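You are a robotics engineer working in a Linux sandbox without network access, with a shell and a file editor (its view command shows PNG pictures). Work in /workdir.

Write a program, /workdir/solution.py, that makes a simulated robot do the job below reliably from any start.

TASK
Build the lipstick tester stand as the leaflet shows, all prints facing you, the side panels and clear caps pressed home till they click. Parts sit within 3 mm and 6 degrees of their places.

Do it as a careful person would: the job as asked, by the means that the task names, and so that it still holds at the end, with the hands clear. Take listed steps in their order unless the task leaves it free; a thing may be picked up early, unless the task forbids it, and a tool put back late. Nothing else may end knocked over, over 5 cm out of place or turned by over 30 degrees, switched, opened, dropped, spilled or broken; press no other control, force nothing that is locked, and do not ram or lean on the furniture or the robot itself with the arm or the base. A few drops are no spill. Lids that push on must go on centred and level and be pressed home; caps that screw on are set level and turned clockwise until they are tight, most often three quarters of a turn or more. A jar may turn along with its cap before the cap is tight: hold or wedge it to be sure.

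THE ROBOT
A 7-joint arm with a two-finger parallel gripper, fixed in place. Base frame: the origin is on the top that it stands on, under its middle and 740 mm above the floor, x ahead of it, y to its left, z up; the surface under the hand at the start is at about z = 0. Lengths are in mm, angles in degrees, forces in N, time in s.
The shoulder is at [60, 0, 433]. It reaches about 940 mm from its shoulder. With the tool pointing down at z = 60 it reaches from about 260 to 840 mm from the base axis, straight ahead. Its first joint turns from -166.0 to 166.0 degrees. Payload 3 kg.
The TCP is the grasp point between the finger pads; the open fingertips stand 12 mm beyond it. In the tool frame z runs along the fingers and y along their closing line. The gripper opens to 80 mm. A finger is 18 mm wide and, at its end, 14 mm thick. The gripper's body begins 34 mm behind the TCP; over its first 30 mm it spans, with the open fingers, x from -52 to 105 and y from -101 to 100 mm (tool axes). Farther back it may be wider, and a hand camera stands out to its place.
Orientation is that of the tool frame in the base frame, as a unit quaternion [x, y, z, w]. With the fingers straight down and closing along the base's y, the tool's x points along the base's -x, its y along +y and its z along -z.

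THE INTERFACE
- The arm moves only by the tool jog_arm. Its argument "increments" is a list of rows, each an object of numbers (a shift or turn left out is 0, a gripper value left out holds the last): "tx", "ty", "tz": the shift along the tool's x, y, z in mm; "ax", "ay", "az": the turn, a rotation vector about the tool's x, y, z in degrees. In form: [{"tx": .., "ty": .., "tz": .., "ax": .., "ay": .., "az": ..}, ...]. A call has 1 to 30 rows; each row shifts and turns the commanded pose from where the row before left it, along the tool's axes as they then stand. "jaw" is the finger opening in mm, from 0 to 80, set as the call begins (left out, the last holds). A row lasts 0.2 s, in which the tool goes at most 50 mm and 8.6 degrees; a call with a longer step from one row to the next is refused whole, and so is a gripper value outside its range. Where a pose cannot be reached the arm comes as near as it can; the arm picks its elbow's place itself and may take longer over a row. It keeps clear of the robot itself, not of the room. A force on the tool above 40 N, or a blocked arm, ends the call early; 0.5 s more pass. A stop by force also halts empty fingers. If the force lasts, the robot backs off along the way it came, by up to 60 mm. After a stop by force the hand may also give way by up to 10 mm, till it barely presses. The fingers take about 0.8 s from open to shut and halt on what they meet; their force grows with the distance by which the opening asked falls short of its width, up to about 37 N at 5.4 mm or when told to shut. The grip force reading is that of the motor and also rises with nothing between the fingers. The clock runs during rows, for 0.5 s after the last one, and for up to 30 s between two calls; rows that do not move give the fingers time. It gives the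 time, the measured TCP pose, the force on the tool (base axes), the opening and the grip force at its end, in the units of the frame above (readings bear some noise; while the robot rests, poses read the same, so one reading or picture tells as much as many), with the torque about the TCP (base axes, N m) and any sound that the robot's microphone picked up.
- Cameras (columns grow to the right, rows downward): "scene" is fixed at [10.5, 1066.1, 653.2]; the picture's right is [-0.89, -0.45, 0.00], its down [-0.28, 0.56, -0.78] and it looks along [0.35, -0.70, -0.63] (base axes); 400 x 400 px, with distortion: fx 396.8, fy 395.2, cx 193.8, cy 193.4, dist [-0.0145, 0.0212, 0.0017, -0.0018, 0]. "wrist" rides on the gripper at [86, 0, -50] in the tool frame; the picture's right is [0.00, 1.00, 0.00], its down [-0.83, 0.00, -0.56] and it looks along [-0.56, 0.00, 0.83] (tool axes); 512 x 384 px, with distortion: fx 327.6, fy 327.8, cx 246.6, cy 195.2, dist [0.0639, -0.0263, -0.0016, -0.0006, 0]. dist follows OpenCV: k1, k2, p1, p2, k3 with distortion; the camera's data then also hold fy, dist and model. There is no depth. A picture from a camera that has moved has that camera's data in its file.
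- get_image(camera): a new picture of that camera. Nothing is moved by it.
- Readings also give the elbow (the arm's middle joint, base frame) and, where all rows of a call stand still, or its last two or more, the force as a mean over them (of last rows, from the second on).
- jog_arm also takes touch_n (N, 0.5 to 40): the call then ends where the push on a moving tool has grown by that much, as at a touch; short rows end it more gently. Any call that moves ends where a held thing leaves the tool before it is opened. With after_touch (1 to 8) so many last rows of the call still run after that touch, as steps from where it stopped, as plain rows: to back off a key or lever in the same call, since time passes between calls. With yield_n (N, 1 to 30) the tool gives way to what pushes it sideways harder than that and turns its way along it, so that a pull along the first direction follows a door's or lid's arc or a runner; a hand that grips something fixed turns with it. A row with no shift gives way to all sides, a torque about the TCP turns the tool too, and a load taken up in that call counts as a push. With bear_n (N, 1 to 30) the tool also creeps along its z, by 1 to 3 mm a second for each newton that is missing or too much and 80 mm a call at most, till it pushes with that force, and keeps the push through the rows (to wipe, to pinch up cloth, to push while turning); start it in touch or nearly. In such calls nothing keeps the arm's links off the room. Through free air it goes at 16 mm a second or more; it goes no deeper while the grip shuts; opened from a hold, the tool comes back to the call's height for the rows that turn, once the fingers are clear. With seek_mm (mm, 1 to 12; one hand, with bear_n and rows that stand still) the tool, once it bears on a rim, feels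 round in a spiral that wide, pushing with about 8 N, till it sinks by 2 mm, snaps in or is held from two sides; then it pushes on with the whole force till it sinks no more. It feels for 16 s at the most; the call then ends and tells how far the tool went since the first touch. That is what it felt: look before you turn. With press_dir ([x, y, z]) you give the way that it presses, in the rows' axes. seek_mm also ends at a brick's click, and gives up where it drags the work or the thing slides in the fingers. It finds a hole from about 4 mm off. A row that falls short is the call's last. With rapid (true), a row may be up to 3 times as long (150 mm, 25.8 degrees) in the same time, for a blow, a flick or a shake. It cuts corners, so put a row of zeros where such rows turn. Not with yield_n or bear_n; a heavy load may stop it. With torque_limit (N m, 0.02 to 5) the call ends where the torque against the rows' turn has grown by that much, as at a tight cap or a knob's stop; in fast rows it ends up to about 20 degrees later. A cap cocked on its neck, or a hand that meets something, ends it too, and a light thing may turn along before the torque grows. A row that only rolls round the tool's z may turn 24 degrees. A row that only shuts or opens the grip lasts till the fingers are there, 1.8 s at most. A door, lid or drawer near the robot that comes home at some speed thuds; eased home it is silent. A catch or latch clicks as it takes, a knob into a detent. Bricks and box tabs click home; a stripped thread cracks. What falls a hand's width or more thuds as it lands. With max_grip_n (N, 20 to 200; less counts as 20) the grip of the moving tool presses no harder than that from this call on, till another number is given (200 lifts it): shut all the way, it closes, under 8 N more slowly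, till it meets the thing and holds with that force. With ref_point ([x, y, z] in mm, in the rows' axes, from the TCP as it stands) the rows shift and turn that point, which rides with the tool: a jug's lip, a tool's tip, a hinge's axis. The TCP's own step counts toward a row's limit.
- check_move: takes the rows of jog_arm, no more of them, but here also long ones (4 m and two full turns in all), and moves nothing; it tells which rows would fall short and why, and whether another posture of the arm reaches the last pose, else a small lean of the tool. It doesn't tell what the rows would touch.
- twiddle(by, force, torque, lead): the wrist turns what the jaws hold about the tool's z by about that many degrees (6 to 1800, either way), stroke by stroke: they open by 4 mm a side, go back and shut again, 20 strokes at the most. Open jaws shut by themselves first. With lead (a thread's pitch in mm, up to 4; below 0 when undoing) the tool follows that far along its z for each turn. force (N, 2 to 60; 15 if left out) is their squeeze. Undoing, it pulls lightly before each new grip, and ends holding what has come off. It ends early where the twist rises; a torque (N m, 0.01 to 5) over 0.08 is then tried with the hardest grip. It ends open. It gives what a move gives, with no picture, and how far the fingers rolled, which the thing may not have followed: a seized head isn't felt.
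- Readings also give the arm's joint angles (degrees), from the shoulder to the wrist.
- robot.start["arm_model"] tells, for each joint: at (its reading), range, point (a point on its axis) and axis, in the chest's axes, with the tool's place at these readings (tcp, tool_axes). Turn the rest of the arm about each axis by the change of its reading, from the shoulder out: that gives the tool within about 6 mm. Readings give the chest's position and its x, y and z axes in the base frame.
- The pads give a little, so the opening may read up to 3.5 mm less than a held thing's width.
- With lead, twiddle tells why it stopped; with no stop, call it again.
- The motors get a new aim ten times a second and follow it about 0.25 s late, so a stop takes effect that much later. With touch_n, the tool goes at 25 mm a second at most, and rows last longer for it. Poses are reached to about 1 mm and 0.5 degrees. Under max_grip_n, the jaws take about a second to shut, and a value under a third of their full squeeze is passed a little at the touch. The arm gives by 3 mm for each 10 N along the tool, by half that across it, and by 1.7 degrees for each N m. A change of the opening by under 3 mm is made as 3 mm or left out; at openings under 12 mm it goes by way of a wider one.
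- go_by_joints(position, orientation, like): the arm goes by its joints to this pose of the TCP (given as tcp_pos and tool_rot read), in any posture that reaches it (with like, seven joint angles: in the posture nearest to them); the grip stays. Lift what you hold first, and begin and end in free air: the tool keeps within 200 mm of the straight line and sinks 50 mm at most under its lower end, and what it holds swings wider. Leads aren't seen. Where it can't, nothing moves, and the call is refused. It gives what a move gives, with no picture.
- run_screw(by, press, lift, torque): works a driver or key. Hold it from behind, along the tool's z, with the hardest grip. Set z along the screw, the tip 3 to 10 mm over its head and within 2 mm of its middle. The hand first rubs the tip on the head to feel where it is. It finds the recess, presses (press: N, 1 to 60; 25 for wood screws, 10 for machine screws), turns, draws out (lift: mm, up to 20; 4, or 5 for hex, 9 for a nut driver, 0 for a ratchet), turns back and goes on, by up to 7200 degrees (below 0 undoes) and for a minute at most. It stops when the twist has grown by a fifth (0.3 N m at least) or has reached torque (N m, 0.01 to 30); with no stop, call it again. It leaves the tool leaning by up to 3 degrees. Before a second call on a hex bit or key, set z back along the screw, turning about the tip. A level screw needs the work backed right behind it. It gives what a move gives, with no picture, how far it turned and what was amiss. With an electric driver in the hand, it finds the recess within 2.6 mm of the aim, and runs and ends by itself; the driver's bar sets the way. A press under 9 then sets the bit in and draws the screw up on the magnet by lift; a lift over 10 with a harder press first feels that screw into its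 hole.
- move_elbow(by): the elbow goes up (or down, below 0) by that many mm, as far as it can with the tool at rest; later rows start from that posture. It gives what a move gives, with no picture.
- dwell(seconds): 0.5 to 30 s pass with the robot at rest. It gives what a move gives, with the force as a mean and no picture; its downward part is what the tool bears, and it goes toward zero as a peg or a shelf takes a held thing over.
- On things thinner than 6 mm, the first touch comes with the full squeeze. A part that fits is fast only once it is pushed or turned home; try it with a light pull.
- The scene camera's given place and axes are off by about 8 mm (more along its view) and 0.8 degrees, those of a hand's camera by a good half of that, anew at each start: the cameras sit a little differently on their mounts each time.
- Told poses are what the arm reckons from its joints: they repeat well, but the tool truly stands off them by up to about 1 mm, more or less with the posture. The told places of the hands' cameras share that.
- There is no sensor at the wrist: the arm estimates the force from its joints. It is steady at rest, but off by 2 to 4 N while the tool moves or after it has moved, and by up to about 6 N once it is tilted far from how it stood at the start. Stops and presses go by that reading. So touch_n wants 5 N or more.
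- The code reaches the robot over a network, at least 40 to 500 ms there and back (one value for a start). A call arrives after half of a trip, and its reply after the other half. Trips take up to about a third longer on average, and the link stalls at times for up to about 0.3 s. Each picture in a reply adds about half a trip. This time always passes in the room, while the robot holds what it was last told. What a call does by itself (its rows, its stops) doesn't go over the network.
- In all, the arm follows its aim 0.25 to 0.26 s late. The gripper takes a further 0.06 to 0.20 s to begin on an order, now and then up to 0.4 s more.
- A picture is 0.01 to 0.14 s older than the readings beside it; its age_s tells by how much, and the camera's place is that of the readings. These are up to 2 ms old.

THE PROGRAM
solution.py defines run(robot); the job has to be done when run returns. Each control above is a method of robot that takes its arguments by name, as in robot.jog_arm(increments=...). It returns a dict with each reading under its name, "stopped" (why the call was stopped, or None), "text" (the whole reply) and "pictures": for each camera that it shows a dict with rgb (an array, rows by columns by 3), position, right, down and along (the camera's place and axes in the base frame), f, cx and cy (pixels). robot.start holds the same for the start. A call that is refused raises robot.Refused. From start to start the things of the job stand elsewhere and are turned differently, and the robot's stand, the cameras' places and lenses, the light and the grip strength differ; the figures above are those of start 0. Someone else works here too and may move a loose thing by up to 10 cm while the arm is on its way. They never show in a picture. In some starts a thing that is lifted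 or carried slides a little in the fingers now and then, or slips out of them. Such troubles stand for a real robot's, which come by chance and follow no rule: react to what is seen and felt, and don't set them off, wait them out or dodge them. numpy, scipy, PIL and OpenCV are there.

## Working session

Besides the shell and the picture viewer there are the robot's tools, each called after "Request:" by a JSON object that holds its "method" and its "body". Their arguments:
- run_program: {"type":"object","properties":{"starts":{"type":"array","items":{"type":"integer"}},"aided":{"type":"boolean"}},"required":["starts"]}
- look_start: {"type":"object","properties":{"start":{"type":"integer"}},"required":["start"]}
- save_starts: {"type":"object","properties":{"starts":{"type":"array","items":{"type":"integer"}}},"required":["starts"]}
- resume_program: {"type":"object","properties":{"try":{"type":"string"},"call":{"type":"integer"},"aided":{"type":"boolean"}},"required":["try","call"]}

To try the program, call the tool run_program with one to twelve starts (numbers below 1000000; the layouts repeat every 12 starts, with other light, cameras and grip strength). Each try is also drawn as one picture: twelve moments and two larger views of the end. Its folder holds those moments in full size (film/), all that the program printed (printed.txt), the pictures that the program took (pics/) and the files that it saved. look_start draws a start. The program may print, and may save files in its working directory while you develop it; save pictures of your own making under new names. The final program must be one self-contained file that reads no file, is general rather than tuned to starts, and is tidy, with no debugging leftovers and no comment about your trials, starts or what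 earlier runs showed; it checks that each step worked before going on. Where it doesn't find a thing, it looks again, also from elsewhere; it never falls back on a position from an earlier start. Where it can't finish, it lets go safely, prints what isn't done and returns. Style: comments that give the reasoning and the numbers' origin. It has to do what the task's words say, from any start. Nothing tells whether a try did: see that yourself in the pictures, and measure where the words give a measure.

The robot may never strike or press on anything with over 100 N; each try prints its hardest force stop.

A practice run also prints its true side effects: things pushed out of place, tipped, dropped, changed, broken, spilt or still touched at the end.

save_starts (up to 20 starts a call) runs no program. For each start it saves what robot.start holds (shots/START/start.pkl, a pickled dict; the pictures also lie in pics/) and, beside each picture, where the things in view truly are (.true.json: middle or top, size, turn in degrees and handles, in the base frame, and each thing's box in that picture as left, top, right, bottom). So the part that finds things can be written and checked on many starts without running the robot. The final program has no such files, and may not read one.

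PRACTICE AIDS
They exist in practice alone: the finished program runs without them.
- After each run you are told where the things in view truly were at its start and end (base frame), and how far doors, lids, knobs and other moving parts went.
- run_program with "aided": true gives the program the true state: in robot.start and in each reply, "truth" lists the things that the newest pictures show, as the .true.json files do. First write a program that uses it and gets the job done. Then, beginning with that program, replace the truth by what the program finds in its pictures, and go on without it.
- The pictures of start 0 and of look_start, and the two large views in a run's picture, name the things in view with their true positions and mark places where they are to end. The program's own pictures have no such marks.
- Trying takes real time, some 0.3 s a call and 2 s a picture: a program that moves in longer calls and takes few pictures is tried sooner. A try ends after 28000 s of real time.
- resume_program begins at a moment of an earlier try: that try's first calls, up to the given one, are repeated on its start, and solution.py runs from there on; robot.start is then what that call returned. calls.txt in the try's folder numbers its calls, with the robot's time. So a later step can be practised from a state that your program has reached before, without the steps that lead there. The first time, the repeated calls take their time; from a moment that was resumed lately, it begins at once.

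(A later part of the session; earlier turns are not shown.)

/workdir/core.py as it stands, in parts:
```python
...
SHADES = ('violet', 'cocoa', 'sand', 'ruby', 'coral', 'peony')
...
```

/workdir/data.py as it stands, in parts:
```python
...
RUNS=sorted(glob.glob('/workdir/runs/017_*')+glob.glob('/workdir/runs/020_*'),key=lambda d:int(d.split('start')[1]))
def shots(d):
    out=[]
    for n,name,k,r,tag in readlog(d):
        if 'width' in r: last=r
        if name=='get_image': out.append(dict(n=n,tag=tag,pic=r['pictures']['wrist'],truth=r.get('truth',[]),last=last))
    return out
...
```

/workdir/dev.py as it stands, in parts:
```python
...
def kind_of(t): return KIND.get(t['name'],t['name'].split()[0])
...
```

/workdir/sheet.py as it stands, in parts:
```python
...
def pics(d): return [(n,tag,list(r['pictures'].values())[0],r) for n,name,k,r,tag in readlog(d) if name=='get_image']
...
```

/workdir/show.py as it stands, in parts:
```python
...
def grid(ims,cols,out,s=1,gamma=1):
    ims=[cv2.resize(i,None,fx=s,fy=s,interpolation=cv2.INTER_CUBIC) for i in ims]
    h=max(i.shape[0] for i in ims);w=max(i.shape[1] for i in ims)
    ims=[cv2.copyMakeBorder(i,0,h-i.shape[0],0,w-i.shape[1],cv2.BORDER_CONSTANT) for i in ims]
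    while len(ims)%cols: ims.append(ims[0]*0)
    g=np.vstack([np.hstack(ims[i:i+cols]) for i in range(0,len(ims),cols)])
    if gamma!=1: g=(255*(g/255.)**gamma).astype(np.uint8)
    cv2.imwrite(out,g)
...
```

```bash
cd /workdir && cat src/c_plan.py src/d_eyes.py
```

```text
# ------------------------------------------------------------------ grasping

# pose: of the tool in the part's frame; width: of the part there; cost: 0 for the best hold.
Grasp = namedtuple('Grasp', 'pose width cost')
# Where the tool is to be, the arm's posture at the start of its last straight
# stretch, that start, and the finger opening that fits in there.
Stance = namedtuple('Stance', 'cost pose q start opening')
NO_STANCE = Stance(np.inf, None, None, None, None)


def tip_depth(lean):
    """How far the lowest corner of a leaning finger (18 mm wide) is under the TCP."""
    return 12.7 * abs(np.cos(np.radians(lean))) + 9 * abs(np.sin(np.radians(lean)))


def round_grasps(thing):
    """Side grasps; a lean of 0 is from the part's top. Those near 45 degrees
    suit a part both lying and standing, so they can turn it upright."""
    radius = thing.solids[0].half[0]
    for lean in (0, 10, -10, 20, -20, 30, -30, 38, -38, 45, -45):
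        if thing.kind in SHADES:  # by the sleeve, since the palm must clear the tip
            height, width = 37 + tip_depth(lean), 16
        else:
            height, width = thing.height - 14, 2 * radius
        yield Grasp(shift(z=height) @ hand_down(0, lean), width, (lean / 25) ** 2)
    for lean in (45, 50, 70, 90, -90, -110, -135):
        back = max(0, tip_depth(90 - lean) + 1 - radius) * np.sign(lean)  # tips off the table
        height = {'cap': 28, 'pot': 34}.get(thing.kind, 31) if abs(lean) < 60 else 22
        yield Grasp(shift(-back, 0, height) @ hand_down(0, lean), 2 * radius, 1 + (abs(lean) - 45) / 45)
    if thing.kind in SHADES:  # with the very fingertips, for the last millimetres of the arm's reach
        yield Grasp(shift(-8, 0, 51) @ hand_down(0, 43), 16, 8)
    if thing.kind == 'cap':  # by its ends, to fetch it from beside something
        for lean in (0, 25, -25):
            yield Grasp(shift(radius - 1 - tip_depth(lean), 0, 22) @ turn('y', -90) @ hand_down(0, lean)
                        @ turn('y', -lean) @ turn('z', 90) @ turn('y', lean), 44, 3)


def flat_grasps(thing):
    """Grasps across the part's thickness, from above."""
    for side in (1, -1):
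        for lean in (0, 10, -10, 20, -20, 30, -30):
            cost = (lean / 20) ** 2
            if thing.kind == 'panel':  # on the tall half, but near the middle
                yield Grasp(shift(0, 9, 56 + abs(lean) / 7) @ hand_down(90 * side, lean), 6, cost)
            elif thing.kind == 'card':  # off the middle, so that the camera sees down one edge
                if lean <= 0:
                    yield Grasp(shift(-28 * side, 0, 182 - lean / 6) @ hand_down(90 - 90 * side, lean), 3, cost)
            elif abs(lean) <= 20:
                for along, tips in ((0, 2), (27, 2), (-27, 2), (0, 9)):  # a shallow hold lifts the palm
                    yield Grasp(shift(along, 0, tip_depth(lean) + tips) @ hand_down(90 - 90 * side, lean),
                                34, cost + abs(along) / 12 + (tips - 2) / 3)


def grasps_for(thing):
    return list(round_grasps(thing) if thing.round else flat_grasps(thing))


def lying(point, yaw, thing):
    """The pose of a round part on its side, its top towards `yaw`."""
    return (shift(point[0], point[1], thing.solids[0].half[0]) @ turn('z', yaw) @ turn('y', 90)
            @ shift(z=-thing.height / 2))


class Planner:
    """Chooses grasps that have room and can be reached at both ends of a move."""

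    def __init__(self, arm):
        self.arm = arm

    def stances(self, thing, poses, grasps, rise=None, but=()):
        """For each pose of the thing and each grasp, the best stance. To pick,
        the tool comes along its axis; to set down, from `rise` mm above."""
        index, tools = [], []
        for i, pose in enumerate(poses):
            spins = [0] if not thing.round else range(0, 360, 15) if abs(pose[2, 2]) > 0.7 else [0, 180]
            spun = pose @ np.array([turn('z', spin) for spin in spins])
            for j, grasp in enumerate(grasps):
                steep = [T for T in spun @ grasp.pose if T[2, 2] < -0.6 and abs(T[2, 1]) < 0.3]
                tools += steep
                index += [(i, j)] * len(steep)
        best = [[NO_STANCE] * len(grasps) for _ in poses]
        if not tools:
            return best
        index, tools = np.array(index), np.array(tools)
        starts = shift(z=rise) @ tools if rise else tools @ shift(z=-55)
        widths = np.array([grasps[j].width for j in index[:, 1]])
        cost, opening = np.full(len(tools), np.inf), widths + 0.0
        for gap, penalty in ((12, 0), (6, 1.5)):  # the fingers open less where it is tight
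            for width in set(widths):
                todo = np.nonzero((widths == width) & (cost > penalty))[0]
                room = np.full(len(todo), 12.0)
                for path in (tools, (tools + starts) / 2, starts, raised(tools, 25)):
                    live = room > 1
                    if live.any():
                        room[live] = np.minimum(room[live], self.arm.hand_room(
                            path[todo[live]], max(width + gap, 14), (thing, *but), 12.0))
                new = np.where(room > 1, ((12 - room) / 3.5) ** 2 + penalty, np.inf)
                opening[todo[new < cost[todo]]] = max(width + gap, 14)
                cost[todo] = np.minimum(cost[todo], new)
        live = np.nonzero(np.isfinite(cost))[0]
        if len(live):
            kin = self.arm.kin
            q, strain = kin.postures(tools[live])
            q_start, fits = kin.solve(starts[live], q, 14)
            fits &= np.isfinite(strain) & (np.abs(q_start - q).max(1) < 40)
            fits &= np.minimum(self.arm.link_room(q), self.arm.link_room(q_start)) > 8
            total = cost[live] + (strain + kin.strain(q_start)) / 2
            for k in np.nonzero(fits)[0]:
                n = live[k]
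                i, j = index[n]
                if total[k] < best[i][j].cost:
                    best[i][j] = Stance(total[k], tools[n], q_start[k], starts[n], opening[n])
        return best

    def spots(self, thing, stand):
        """Free places on the table in front of the stand, the roomiest first."""
        grid = apply(stand, [(x, y, 12) for x in range(-140, 181, 40) for y in range(-300, -119, 30)])
        reach = norm(grid[:, :2] - self.arm.kin.shoulder[:2])
        grid = grid[(reach > 330) & (reach < 620)]
        room = room_around(grid[:, None], self.arm.obstacles([thing]), 120.0)
        chosen = []
        for k in np.argsort(-room):
            if room[k] > 22 + thing.height / 2 and all(norm(grid[k] - c) > 70 for c in chosen):
                chosen.append(grid[k])
        return chosen[:5]

    def plan(self, thing, seat, rise, stand, but=(), patient=True):
        """The grasp, the stance to pick in, and where to set the thing down:
        its seat, or a place on the table from where it is better to take."""
        grasps = grasps_for(thing)
        own = np.array([g.cost for g in grasps])
        picks = self.stances(thing, [thing.pose], grasps)[0]
        taking = own + [s.cost for s in picks]
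        seating = np.array([s.cost for s in self.stances(thing, [seat], grasps, rise, but)[0]])
        j = np.argmin(taking + seating)
        cost, choice = taking[j] + seating[j], (grasps[j], picks[j], seat)
        if cost > (9 if patient else 25) and thing.round:
            spots = self.spots(thing, stand)
            rests = [shift(*spot[:2]) for spot in spots]
            rests += [lying(spot, yaw, thing) for spot in spots for yaw in range(0, 360, 30)]
            if rests and np.isfinite(taking).any() and np.isfinite(seating).any():
                now, then = (np.nonzero(np.isfinite(c))[0] for c in (taking, seating))
                resting = self.stances(thing, rests, [grasps[k] for k in now], 30)
                again = self.stances(thing, rests, [grasps[k] for k in then])
                for rest, down, up in zip(rests, resting, again):
                    first = taking[now] + [s.cost for s in down]
                    second = own[then] + seating[then] + [s.cost for s in up]
                    total = 0.5 * first.min() + second.min() + 3
                    if total < cost:
                        j = now[first.argmin()]
                        cost, choice = total, (grasps[j], picks[j], rest)
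        if not np.isfinite(cost):
            raise Trouble('no grasp has room')
        return choice


# ------------------------------------------------------------------ pictures

class View:
    """A picture of the hand camera, freed of its distortion."""

    def __init__(self, picture, camera, opening):
        self.camera = camera
        axes = np.array([picture['right'], picture['down'], picture['along']]).T
        self.told = rigid(Rotation.from_matrix(axes).as_matrix(), picture['position'])
        self.focal = np.array([picture['f'], picture['fy']])
        self.centre = np.array([picture['cx'], picture['cy']])
        K = np.vstack([np.c_[np.diag(self.focal), self.centre], [0, 0, 1]])
        size = picture['rgb'].shape[1::-1]
        x, y = cv2.initUndistortRectifyMap(K, np.array(picture['dist']), None, K, size, cv2.CV_32F)
        self.rgb = cv2.remap(picture['rgb'].astype(np.float32), x, y, cv2.INTER_CUBIC).clip(0, 255)
        hidden = ((x < 1) | (y < 1) | (x > size[0] - 2) | (y > size[1] - 2)).astype(np.uint8)
        for finger in np.split(fingers(opening), 2):
            for part in (finger[finger[:, 2] > -15], finger[finger[:, 2] < -7]):
                outline = self.project(apply(self.tool(), part)).round().astype(np.int32)
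                cv2.fillConvexPoly(hidden, cv2.convexHull(outline), 1)
        self.clear = 1 - cv2.dilate(hidden, np.ones((7, 7))).astype(np.float32)

    def tool(self):
        return self.told @ inv(self.camera.in_tool)

    def pose(self):
        return self.told @ self.camera.slant

    def project(self, points, pose=None):
        local = apply(inv(self.pose() if pose is None else pose), points)
        return local[..., :2] / np.maximum(local[..., 2:], 1e-3) * self.focal + self.centre

    def rays(self, pixels):
        flat = (pixels - self.centre) / self.focal
        return unit(np.concatenate([flat, np.ones_like(flat[..., :1])], -1)) @ self.pose()[:3, :3].T


def sample(image, pixels):
    """An image's values at any array of pixel positions; zero outside it."""
    flat = pixels.reshape(-1, 2).clip(-9, 9999).astype(np.float32)
    rows = np.resize(flat, (len(flat) // 1000 + 1, 1000, 2))  # remap wants a picture-sized map
    values = cv2.remap(image, rows, None, cv2.INTER_LINEAR)
    return values.reshape(-1, *image.shape[2:])[:len(flat)].reshape(pixels.shape[:-1] + image.shape[2:])


def outline(thing, view, others):
    """Points of the thing, in its own frame, at which the picture should show
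    an edge; with their pixels, the outward normals there and the colour inside."""
    eye = view.pose()[:3, 3]
    step = np.clip(norm(thing.middle() - eye) / 70, 1.5, 5)
    points, tangents = (np.vstack(a) for a in zip(*(s.edges(apply(inv(thing.pose), eye), step)
                                                    for s in thing.solids)))
    pixels = view.project(apply(thing.pose, points))
    along = view.project(apply(thing.pose, points + 0.1 * tangents)) - pixels
    normals = unit(along)[:, ::-1] * [1, -1]
    distance = norm(apply(thing.pose, points) - eye)
    names = np.array([s.colour for s in thing.solids])
    sides = []
    for side in (-1, 1):
        depth, solid = thing.hit(eye, view.rays(pixels + side * 0.6 * normals))
        sides.append((np.where(np.isfinite(depth), names[solid], ''), depth - distance))
    (first, gap_a), (second, gap_b) = sides
    good = (first != second) & (np.minimum(gap_a, gap_b) > -4) & (np.minimum(gap_a, gap_b) < 12)
    good &= (sample(view.clear, pixels) > 0.99) & (norm(along) * distance > 0.2 * 0.1 * view.focal[0])
    for other in others:
        good[good] = other.hit(eye, view.rays(pixels[good]))[0] > distance[good] - 1
    normals *= np.where(gap_a < gap_b, 1, -1)[:, None]
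    return points[good], pixels[good], normals[good], np.where(gap_a < gap_b, first, second)[good]
```

```bash
cd /workdir && cat collect.py dev.py data.py ex.py
```

```text
import sys,time,traceback
sys.path.insert(0,'/workdir')
from core import *
from dev import *
from ex import seats
CAM=shift(86,0,-50.7)@turn('y',-34.3)
def run(robot):
    rob=Log(robot); arm=Arm(rob); pl=Planner(arm); rng=np.random.default_rng(int(rob.start['tcp_pos'][0]*10))
    def snap(tag):
        rob.tag=tag; r=rob.get_image(camera='wrist'); rob.tag=''; return r['truth']
    T={(t['name'],tuple(t['centre'])):t for t in rob.start['truth']}
    p0=[t for t in T.values() if kind_of(t)=='plinth'][0]['centre']
    n=[n for n in range(12) if any(t['centre']==p0 for t in start_truth(n))][0]
    things=[Thing(kind_of(t),truth_pose(t)) for t in start_truth(n)]; arm.things+=things
    pli=[t for t in things if t.kind=='plinth'][0]; P=pli.pose; py=heading(P[:3,0])
    arm.things+=[Thing('leaflet',P@shift(55,150)@turn('x',-25),25),Thing('easel',P@shift(55,150),10)]
    def view(tg,d,yaws,leans,tag):
        C=np.array([shift(*tg)@hand_down(y,l)@turn('y',-34.3)@shift(z=-d)@inv(CAM) for y in yaws for l in leans])
        q,s=arm.kin.postures(C); ok=np.isfinite(s)
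        if ok.any(): s[ok]+=np.where(arm.path_room(q[ok])<20,np.inf,0)+np.abs(q[ok]-arm.q).max(1)/60
        i=s.argmin()
        if not np.isfinite(s[i]): print('no view',tag); return
        try: arm.travel(C[i],q[i])
        except Trouble as e: print(tag,e); return
        return snap(tag)
    c=apply(P,[0,0,20])
    for dy,l in((90,-10),(150,-20),(210,-15),(270,-10),(0,-15)): view(c,290,[py+dy+k for k in(-10,0,10)],[l,l-10],'cal')
    for x,y in((250,0),(200,-250),(-50,-260),(-300,-260),(-330,20),(-50,60)):
        tg=apply(P,[x,y,0]); view(tg,450,heading(tg)+np.array([-20,0,20]),[-25,-15],'survey')
    def truth_of(t,L,expect):
        c=[x for x in L if kind_of(x)==t.kind and not any(o is not t and o.kind==t.kind and norm(o.middle()-x['centre'])<8 for o in arm.things)]
        return min(c,key=lambda x:norm(np.array(x['centre'])-expect)) if c else None
    def held(t,tag):
        m=apply(arm.pose@arm.hold,[0,0,t.height/2+1.5*(t.kind in SHADES)]); x=truth_of(t,snap(tag+' '+t.kind),m)
        if x is None: print('  ',rob.n,tag,t.kind,'unseen w',arm.width); return
        d=np.array(x['centre'])-m
        if norm(d)>2.5 or (x['tilt']>2 and t.kind!='cap'): print('  SLIP',rob.n,tag,t.kind,'base',d.round(1),'tool',(arm.pose[:3,:3].T@d).round(1),'tilt',x['tilt'],'w',arm.width)
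    def down(f,**k): arm.jog(arm.aim,bear_n=f,press_dir=list(-arm.pose[2,:3]),**k)
    S=seats(P); broken=False
    for i,(k,seat0,rise) in enumerate(S):
        c=[t for t in things if t.kind==k and not t.fixed]
        if not c or k=='cap': continue
        t=c[0]; but=[o for o in things if k=='cap' and o.kind==SHADES[i-10]]; log=''
        for it in range(4):
            try:
                L=view(t.middle(),{'card':330,'white':260,'grey':260,'panel':220}.get(k,190),rng.uniform(0,360,12),[rng.uniform(-25,0),0],'look '+k)
                x=L and truth_of(t,L,t.middle())
                if x and norm(np.array(x['centre'])-t.middle())>4:
                    print('  MOVED at look',rob.n,k,t.middle().round(),x['centre'],x['yaw'],x['tilt']); t.pose=truth_pose(x)
                seat=t.pose.copy() if broken else seats(pli.pose)[i][1]
                g,st,to=pl.plan(t,seat,rise,P,but,patient=it==0)
                arm.jaws(st.opening); arm.travel(st.start,st.q); x=truth_of(t,snap('pre '+k),t.middle())
                if x is None or norm(np.array(x['centre'])-t.middle())>4:
                    print('  MOVED at pre',rob.n,k,t.middle().round(),x and (x['centre'],x['yaw'],x['tilt']))
                    if x: t.pose=truth_pose(x)
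                    continue
                arm.line(st.pose); arm.jaws(0,max_grip_n=20 if k=='cap' else 200)
                if abs(arm.width-g.width)>3: print('  MISSED',rob.n,k,arm.width); arm.jaws(st.opening); arm.line(st.start); continue
                arm.held,arm.hold=t,inv(g.pose); arm.line(raised(st.pose,25)); held(t,'lift')
                r=rise if to is seat else 30
                if broken: arm.travel(raised(P,260)@hand_down(heading(-arm.pose[:3,0])))
                d=pl.stances(t,[to],[g],r,but)[0][0]; arm.travel(d.start,d.q); held(t,'hover')
                if arm.width<g.width-3: raise Trouble('lost')
                G=d.pose; gap=lambda:round(arm.pose[2,3]-G[2,3],1)
                arm.line(raised(G,r-12)); arm.jog(raised(G,-3),step=2,touch_n=5); log+=f' touch {gap()}'
                if to is seat and gap()>3:
                    down(12,still=8); log+=f' bear {gap()}'
                    if gap()>3: down(12,still=2,seek_mm=3); log+=f' seek {gap()}'
                if k=='panel' and not broken: down(25,still=8); log+=f" press {gap()} {arm.reply.get('heard')}"
                arm.jaws(d.opening); arm.held=None; t.pose=to; arm.line(arm.pose@shift(z=-55)); L=snap('after '+k)
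                x=truth_of(t,L,t.middle()); log+=f" -> {x and ((np.array(x['centre'])-t.middle()).round(1),x['tilt'])}"
                for y in L:
                    if kind_of(y)=='plinth' and norm(np.array(y['centre'])-pli.middle())>1.2: log+=' plinth moved'; pli.pose=truth_pose(y)
                if to is seat: t.fixed=True; break
            except Trouble as e:
                print('  TROUBLE',rob.n,k,str(e)[:50])
                if arm.held:
                    arm.held=None; x=truth_of(t,snap('lost '+k),t.middle()); print('     now',x and (x['centre'],x['yaw'],x['tilt']),arm.width)
                    arm.jaws(50); arm.jog(raised(arm.pose,40))
                    t.pose=shift(0,0,-500); break
                elif 'no grasp' in str(e): break
        open('steps.txt','a').write(f'{rob.n} {k} {log}\n')
        if not t.fixed and k in('panel','white','grey'): broken=True; t.fixed=True
    print(rob.n,time.time()-rob.t0,time.process_time())
# development helpers: logging proxy and truth
import pickle,time,json
class Log:
    def __init__(s,robot,verbose=True):
        s._r=robot; s.start=robot.start; s.Refused=robot.Refused; s.n=0; s.verbose=verbose; s.last=robot.start; s.f=open('log.pkl','wb'); s.t0=time.time(); s.tag=''
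        pickle.dump((0,'start',{},robot.start,''),s.f)
    def __getattr__(s,name):
        def call(**k):
            try: r=getattr(s._r,name)(**k)
            except s.Refused as e:
                print('REFUSED',name,s.last['tcp_pos'],s.last['joint angles'],{a:[round(x,1) for x in b] for a,b in k.items() if a in('position','like')},e); raise
            s.n+=1; pickle.dump((s.n,name,k,r,s.tag),s.f); s.f.flush()
            if 'tcp_pos' in r: s.last=r
            if 'leant' in r['text']: print('LEANT',s.n,[a for a in r if 'leant' in a])
            if r.get('truth'): s.truth=r['truth']
            return r
        return call
def readlog(d):
    out=[]
    with open(d+'/log.pkl','rb') as f:
        while True:
            try: out.append(pickle.load(f))
            except Exception: return out
KIND={'lipstick stand plinth':'plinth','white tier bar':'white','grey tier bar':'grey','header card':'card','applicator pot':'pot','stepped side panel':'panel','clear lipstick cap':'cap','lipstick rack':'tray'}
def kind_of(t): return KIND.get(t['name'],t['name'].split()[0])
def truth_pose(t):
    from core import shift,turn
    c=t['centre']
    if t['tilt']<20: return shift(c[0],c[1],t['foot_top_z'][0])@turn('z',t['yaw'])
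    return shift(*c)@turn('z',t['yaw'])@turn('y',t['tilt'])@shift(z=-t['size'][2]/2)
def start_truth(n):
    T={}
    for c in('scene','wrist'):
        for t in json.load(open(f'/workdir/shots/{n%12}/pics/000_{c}.true.json'))['things']: T[(t['name'],tuple(t['centre']))]=t
    return list(T.values())
from core import *; from dev import *; import glob,os
np.set_printoptions(suppress=True,linewidth=200,precision=2)
RUNS=sorted(glob.glob('/workdir/runs/017_*')+glob.glob('/workdir/runs/020_*'),key=lambda d:int(d.split('start')[1]))
def shots(d):
    out=[]
    for n,name,k,r,tag in readlog(d):
        if 'width' in r: last=r
        if name=='get_image': out.append(dict(n=n,tag=tag,pic=r['pictures']['wrist'],truth=r.get('truth',[]),last=last))
    return out
def startno(d): return int(d.split('start')[1])
from core import *
from dev import *
np.set_printoptions(suppress=True,linewidth=200,precision=1)
P0=shift(380.72,346.77,0)@turn('z',-89.9); P=shift(379.5,346.3,0)@turn('z',-90)
def seats(P):
    S=[('panel',P@shift(-123.5,-11.5,8),35),('panel',P@shift(66.5,-11.5,8),35),('white',P@shift(-28.5,-39.5,34),45),('grey',P@shift(-28.5,16.5,70),45)]
    H=[P@shift(x-28.5,y,z) for y,z in((16.5,74.5),(-39.5,38.5)) for x in(-54,0,54)]
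    return S+[(k,h,35) for k,h in zip(SHADES,H)]+[('cap',raised(h,36),55) for h in H]+[('pot',P@shift(111.5,-26.5,12),30),('card',P@shift(-28.5,60,8),30)]
S=seats(P)
def setup(robot,done,caps=()):
    global arm,rob,pl
    rob=Log(robot); arm=Arm(rob); pl=Planner(arm)
    arm.things+=[Thing(kind_of(t),truth_pose(t)) for t in start_truth(0) if kind_of(t)!='cap']
    c=Thing('cap',P); arm.things+=[Thing('cap',lying(p,y,c)) for p,y in caps]
    arm.things+=[Thing('leaflet',P0@shift(60,140)@turn('x',-25),2),Thing('easel',P0@shift(60,140),10),Thing('tray',shift(299,607.5)),Thing('rack',shift(276,56)@turn('z',-91))]
    for k,seat,rise in S[:done]:
        t=get(k); t.pose=seat; t.fixed=True
    return rob,arm,pl
def get(k): return [t for t in arm.things if t.kind==k and not t.fixed][0]
def say(tag,ref=None):
    r=arm.reply; extra=[l[:60] for l in r['text'].split('\n') if l.split(':')[0] not in('time','tcp_pos','tool_rot','ft_force','torque','width','finger_force','joint angles','elbow','chest position','chest axes',"joints allow a turn about the tool's z of",'mean force')]
    d=''
    if ref is not None: d=np.r_[P[:3,:3].T@(arm.pose-ref)[:3,3],P[:3,:3].T@untwist(arm.pose@inv(ref))[3:]]
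    print(rob.n,tag,d,'F',r['ft_force'],'w',r['width'],r['finger_force'],extra)
def snap(tag,show=None):
    rob.tag=tag; r=rob.get_image(camera='wrist'); rob.tag=''
    if show: print('   ',rob.n,[(t['centre'],t['yaw'],t['tilt']) for t in r['truth'] if kind_of(t)==show])
def pick(t,g,st,grip=200):
    arm.jaws(st.opening); arm.travel(st.start,st.q); snap('pre '+t.kind); arm.line(st.pose); arm.jaws(0,max_grip_n=grip); say('grip '+t.kind,st.pose)
    arm.held,arm.hold=t,inv(g.pose); arm.line(raised(st.pose,25)); snap('lift',t.kind)
def put(t,goal,g,rise,off,near,press,seek=0,touch=True,rows=8):
    st=pl.stances(t,[goal],[g],rise,but=[o for o in arm.things if o.kind in SHADES and norm(o.pose[:2,3]-goal[:2,3])<3])[0][0]; T=st.pose; O=shift(*(P[:3,:3]@[*off,0]))
    arm.travel(O@st.start,st.q); snap('hover '+t.kind,t.kind); To=O@T; arm.line(raised(To,near)); say('near',T)
    if touch: arm.jog(raised(To,-3),step=2,touch_n=5); say('touch',T)
    if seek: arm.jog(arm.aim,still=2,bear_n=10,seek_mm=seek,press_dir=list(-T[2,:3])); say('seek',T)
    for f in press: arm.jog(arm.aim,still=rows,bear_n=f,press_dir=list(-T[2,:3])); say(f'bear{f}',T)
    arm.jaws(st.opening); say('open',T); t.pose=goal; arm.held=None; arm.line(arm.pose@shift(z=-45)); snap('after',t.kind)
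```

```bash
cd /workdir && cat cal0.py t5.py show.py sheet.py; cat t2.py; ls runs
```

```text
from geo import *; from show import load,grid
from scipy.optimize import least_squares
from scipy.ndimage import map_coordinates,gaussian_filter1d
np.set_printoptions(suppress=True,linewidth=200,precision=2)
def Rz(d): return Rot.from_euler('z',d,degrees=True).as_matrix()
def fix(pic,m):
    C=np.array([pic['right'],pic['down'],pic['along']]).T; C=Rot.from_matrix(C).as_matrix()
    q=dict(pic); q['position']=pic['position']+C@m[:3]; C=C@Rot.from_rotvec(m[3:6],degrees=True).as_matrix()
    q['right'],q['down'],q['along']=C.T; return q
def boxsil(cam,h):
    out=[]
    for a in range(3):
        b,c=(a+1)%3,(a+2)%3
        for sb in(-1,1):
            for sc in(-1,1):
                if (cam[b]*sb>h[b])!=(cam[c]*sc>h[c]):
                    n=int(h[a]/3); P=np.zeros((n,3)); P[:,a]=np.linspace(-.95,.95,n); P[:,b]=sb;P[:,c]=sc
                    out.append((P,np.tile(np.eye(3)[a],(n,1))))
    return np.vstack([o[0] for o in out]),np.vstack([o[1] for o in out])
def calib(pics,x):
  for w in (12,6,3,2):
    obs=[]
    for p in pics:
        q=fix(p,x[:6]); R=Rz(x[9]); h=np.array([x[10],x[11],20])/2
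        P,T=boxsil(R.T@(q['position']-x[6:9]),h); X=(P*h)@R.T+x[6:9]
        uv=proj(q,X); t=proj(q,X+T@R.T)-uv; n=t[:,::-1]*[1,-1]; n/=np.linalg.norm(n,axis=1)[:,None]
        n*=np.sign(((uv-proj(q,x[6:9]))*n).sum(1))[:,None]
        ok=(uv[:,0]>8)&(uv[:,0]<503)&(uv[:,1]>8)&(uv[:,1]<295)&(P[:,2]>0); P,uv,n=P[ok],uv[ok],n[ok]
        s=np.arange(-w-2,w+2.01,.25); S=uv[:,None]+s[:,None]*n[:,None]
        g=gaussian_filter1d(map_coordinates(p['rgb'][...,0].astype(float),[S[...,1],S[...,0]],order=1),3,axis=1,order=1)
        i=g[:,4:-4].argmax(1)+4; k=np.arange(len(i)); d=s[i]+.25*.5*(g[k,i-1]-g[k,i+1])/(g[k,i-1]-2*g[k,i]+g[k,i+1]-1e-9)
        obs.append((P,uv+d[:,None]*n,n))
    def res(x,split=False):
        r=[((proj(fix(p,x[:6]),(P*np.array([x[10],x[11],20])/2)@Rz(x[9]).T+x[6:9])-uv)*n).sum(1) for p,(P,uv,n) in zip(pics,obs)]
        return r if split else np.concatenate(r+[[(x[8]-10)*5]])
    x=least_squares(res,x,loss='cauchy',f_scale=w/5).x
    print(x,[round(float(np.median(abs(r))),2) for r in res(x,1)])
  return x
if __name__=='__main__':
    pics=[load(f'runs/004_start0/a{i}.pkl') for i in (0,1,2,3,4,5,10,11,16)]
    x=calib(pics,np.array([0,0,0,0,0,0,381,347,10,-90,287,144.])); np.save('cal0.npy',x)
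    R=Rz(x[9]); o=np.array([x[6],x[7],20]); F=lambda i:fix(load(f'runs/004_start0/a{i}.pkl'),x[:6])
    a=ortho(F(4),o,R[:,0],R[:,1],(-150,-70),(-80,80),6); b=ortho(F(5),o,R[:,0],R[:,1],(40,150),(-80,80),6)
    c=ortho(F(9),[198,327,18],Rz(-88)[:,1],Rz(-88)[:,0],(-25,25),(-115,45),6);d=ortho(F(12),[198,327,18],Rz(-88)[:,1],Rz(-88)[:,0],(-25,25),(-115,45),6)
    cv2.imwrite('v/c.png',np.hstack([a,b,c,d]))
    a=ortho(F(7),[277,96+3,0],Rz(-91)[:,1],[0,0,-1],(-60,60),(-110,0),6)
    b=ortho(F(15),[164,555,0],Rz(70)[:,1],[0,0,-1],(-20,20),(-110,0),6)
    c=ortho(F(14),[164,555,0],Rz(72)[:,1],[0,0,-1],(-20,20),(-110,0),6)
    d=ortho(F(10),np.array([198,327,0])-Rz(-88)[:,1]*17,[0,0,-1],Rz(-88)[:,0],(-25,5),(-110,0),6)
    cv2.imwrite('v/d.png',np.hstack([a,b,c,d]))
from data import *; from show import grid
class Cam: in_tool=None; slant=np.eye(4)
d=RUNS[4]; S=shots(d); s=S[0]; T=rigid(Rotation.from_quat(s['last']['tool_rot']).as_matrix(),s['last']['tcp_pos'])
p=s['pic']; C=rigid(np.array([p['right'],p['down'],p['along']]).T,p['position']); print((inv(T)@C).round(3))
Cam.in_tool=inv(T)@C
ims=[]
for s in [S[i] for i in (0,12,13,14,25,37)]:
    v=View(s['pic'],Cam,s['last']['width']); th=[Thing(kind_of(t),truth_pose(t)) for t in s['truth'] if kind_of(t) in SHAPES]
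    im=np.ascontiguousarray((v.rgb*(0.6+0.4*v.clear[...,None]))[:,:,::-1].astype(np.uint8))
    for t in th:
        P,U,N,c=outline(t,v,[o for o in th if o is not t])
        for u,n in zip(U,N): cv2.line(im,tuple(u.round().astype(int).tolist()),tuple((u+3*n).round().astype(int).tolist()),(0,255,0))
    ims.append(im)
grid(ims,3,'v/a.png')
import cv2,numpy as np,pickle,sys
def load(f):
    r=pickle.load(open(f,'rb'))[0]; return list(r['pictures'].values())[0]
def grid(ims,cols,out,s=1,gamma=1):
    ims=[cv2.resize(i,None,fx=s,fy=s,interpolation=cv2.INTER_CUBIC) for i in ims]
    h=max(i.shape[0] for i in ims);w=max(i.shape[1] for i in ims)
    ims=[cv2.copyMakeBorder(i,0,h-i.shape[0],0,w-i.shape[1],cv2.BORDER_CONSTANT) for i in ims]
    while len(ims)%cols: ims.append(ims[0]*0)
    g=np.vstack([np.hstack(ims[i:i+cols]) for i in range(0,len(ims),cols)])
    if gamma!=1: g=(255*(g/255.)**gamma).astype(np.uint8)
    cv2.imwrite(out,g)
if __name__=='__main__':
    d,out,cols,s=sys.argv[1:5]
    grid([np.ascontiguousarray(load(f'{d}/{n}.pkl')['rgb'][:,:,::-1]) for n in sys.argv[5:]],int(cols),out,float(s),0.75)
import sys; from dev import *; from show import grid; import numpy as np
def pics(d): return [(n,tag,list(r['pictures'].values())[0],r) for n,name,k,r,tag in readlog(d) if name=='get_image']
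if __name__=='__main__':
    P=pics(sys.argv[1])
    if len(sys.argv)==2: print([(n,t) for n,t,p,r in P])
    else:
        import cv2
        sel=[int(a) for a in sys.argv[5:]]; ims=[]
        for n,t,p,r in P:
            if n in sel:
                im=np.ascontiguousarray(p['rgb'][:,:,::-1]); cv2.putText(im,f'{n} {t}',(4,14),0,.5,(0,255,255),1); ims.append(im)
        grid(ims,int(sys.argv[3]),sys.argv[2],float(sys.argv[4]),0.8)
from core import *; from dev import *; import sys
np.set_printoptions(suppress=True,linewidth=200,precision=1)
class R: pass
def seats(P):
    S=[('panel',P@shift(-123.5,-11.5,8),35),('panel',P@shift(66.5,-11.5,8),35),('white',P@shift(-28.5,-39.5,34),45),('grey',P@shift(-28.5,16.5,70),45)]
    H=[P@shift(x-28.5,y,z) for y,z in((16.5,76),(-39.5,40)) for x in(-54,0,54)]
    return S+[(k,h,35) for k,h in zip(SHADES,H)]+[('cap',raised(h,36),55) for h in H]+[('pot',P@shift(111.5,-26.5,12),30),('card',P@shift(-28.5,60,8),30)]
if __name__=='__main__':
  for n in map(int,sys.argv[1:]):
    r=R(); r.start=pickle.load(open(f'shots/{n}/start.pkl','rb')); r.Refused=Exception; arm=Arm(r); pl=Planner(arm)
    th=[Thing(kind_of(t),truth_pose(t)) for t in start_truth(n)]; arm.things+=th; P=[t for t in th if t.kind=='plinth'][0].pose
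    arm.things+=[Thing('leaflet',P@shift(55,140)@turn('x',-25),5),Thing('easel',P@shift(55,140),5)]
    out=[];t0=time.time()
    for k,seat,rise in seats(P):
        c=[t for t in th if t.kind==k and not t.fixed]
        if not c: c=[Thing('cap',lying(apply(P,[0,-250,0]),n*50,Thing('cap',P)))]; arm.things+=c
        t=c[0]; s=k[:3]
        for it in range(3):
            try: g,p,to=pl.plan(t,seat,rise,P,patient=it==0)
            except Trouble as e: s+=' FAIL'; break
            d=pl.stances(t,[to],[g],rise)[0][0]
            s+=f' l{np.degrees(np.arctan2(-g.pose[2,0],-g.pose[2,2])):.0f}{"e" if g.width==44 else ""}({p.cost:.0f},{d.cost:.0f})'; t.pose=to
            if to is seat: break
        t.pose=seat; t.fixed=True; out.append(s)
    print(n,round(time.time()-t0),'|'.join(out))
002_start1
003_start0
004_start0
005_start7
007_start1
007_start3
008_start0
009_start0
010_start0
011_start0
012_start0
013_start0
014_start0
015_start0
016_start0
017_start13
017_start14
017_start15
017_start16
018_start16
019_start16
020_start17
020_start18
020_start19
020_start20
020_start21
020_start22
020_start23
020_start24
```

View /workdir/start0/pics/000_scene.png

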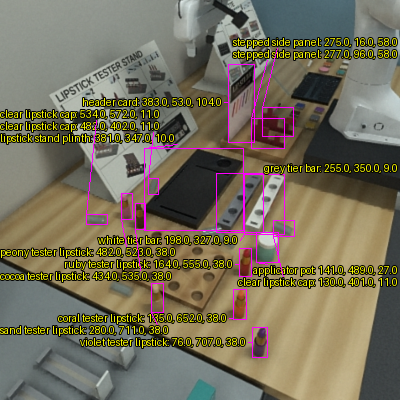

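```bash
cd /workdir && python sheet.py runs/017_start14 && python - <<'E'
from sheet import *
import cv2
P=pics('runs/017_start14')
ims=[np.ascontiguousarray(p['rgb'][:,:,::-1]) for n,t,p,r in P if t in('cal','survey')]
grid(ims[2:],3,'v/a.png',1)
E
```

```text
[(3, 'cal'), (6, 'cal'), (9, 'cal'), (12, 'cal'), (15, 'cal'), (18, 'survey'), (21, 'survey'), (24, 'survey'), (27, 'survey'), (30, 'survey'), (33, 'look panel'), (38, 'pre panel'), (42, 'lift panel'), (46, 'hover panel'), (54, 'after panel'), (61, 'look panel'), (68, 'look panel'), (73, 'pre panel'), (77, 'lift panel'), (81, 'hover panel'), (89, 'after panel'), (91, 'look white'), (95, 'pre white'), (99, 'lift white'), (103, 'hover white'), (108, 'after white'), (111, 'look grey'), (115, 'pre grey'), (119, 'lift grey'), (123, 'hover grey'), (130, 'after grey'), (133, 'look violet'), (137, 'pre violet'), (141, 'lift violet'), (145, 'hover violet'), (150, 'after violet'), (153, 'look cocoa'), (157, 'pre cocoa'), (161, 'lift cocoa'), (164, 'hover cocoa'), (169, 'after cocoa'), (173, 'look sand'), (177, 'pre sand'), (181, 'lift sand'), (184, 'hover sand'), (189, 'after sand'), (193, 'look ruby'), (196, 'pre ruby'), (200, 'lift ruby'), (203, 'hover ruby'), (210, 'after ruby'), (213, 'look peony'), (217, 'pre peony'), (221, 'lift peony'), (224, 'hover peony'), (231, 'after peony'), (235, 'look cap'), (239, 'pre cap'), (243, 'lift cap'), (247, 'hover cap'), (252, 'after cap'), (254, 'look cap'), (258, 'pre cap'), (262, 'lift cap'), (266, 'hover cap'), (274, 'look cap'), (278, 'pre cap'), (282, 'lift cap'), (286, 'hover cap'), (293, 'after cap'), (295, 'look cap'), (299, 'pre cap'), (303, 'lift cap'), (307, 'hover cap'), (312, 'after cap'), (316, 'look cap'), (320, 'pre cap'), (324, 'lift cap'), (328, 'hover cap'), (333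, 'after cap'), (337, 'look pot'), (341, 'pre pot'), (345, 'lift pot'), (348, 'hover pot'), (353, 'after pot'), (356, 'look card'), (360, 'pre card'), (364, 'lift card'), (368, 'hover card'), (373, 'after card')]
```

View /workdir/v/a.png

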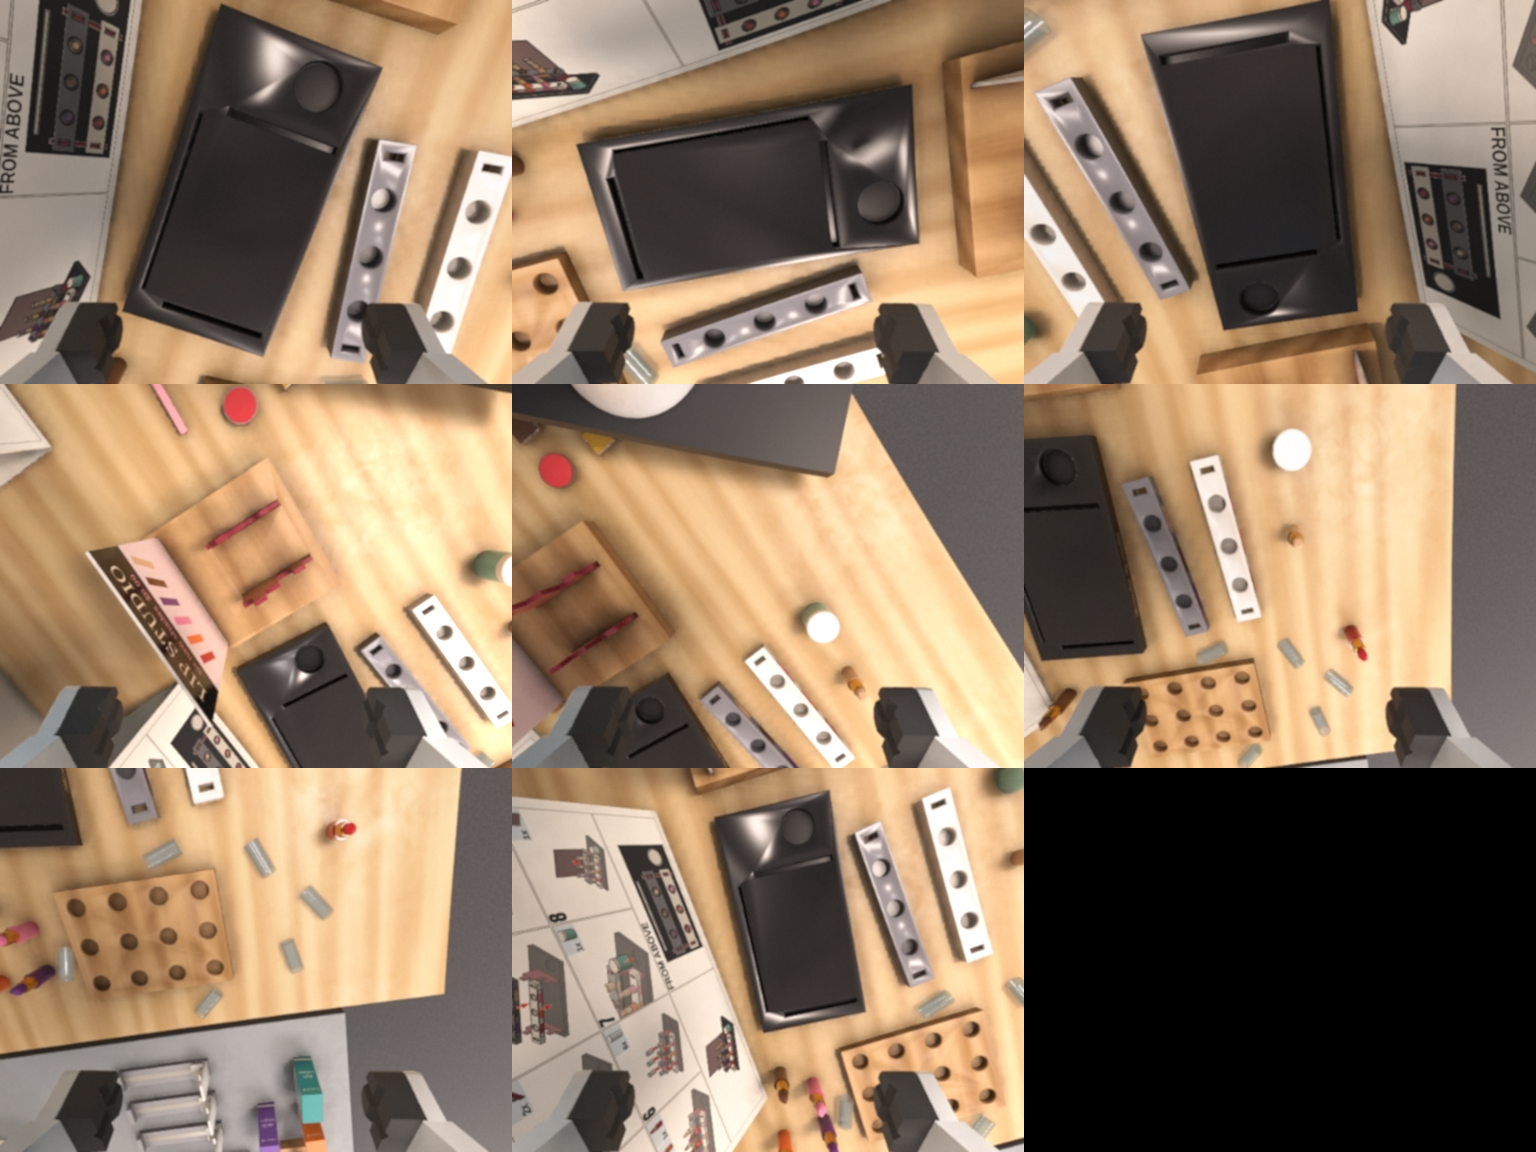

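```bash
cd /workdir && python - <<'E'
from data import *; from show import grid
ims=[]
for d in RUNS:
    S=[s for s in shots(d) if s['tag']=='survey']
    s=max(S,key=lambda s:sum(kind_of(t) in SHADES for t in s['truth']))
    ims.append(np.ascontiguousarray(s['pic']['rgb'][:,:,::-1]))
grid(ims,3,'v/a.png',1)
E
```

```text
(no output)
```

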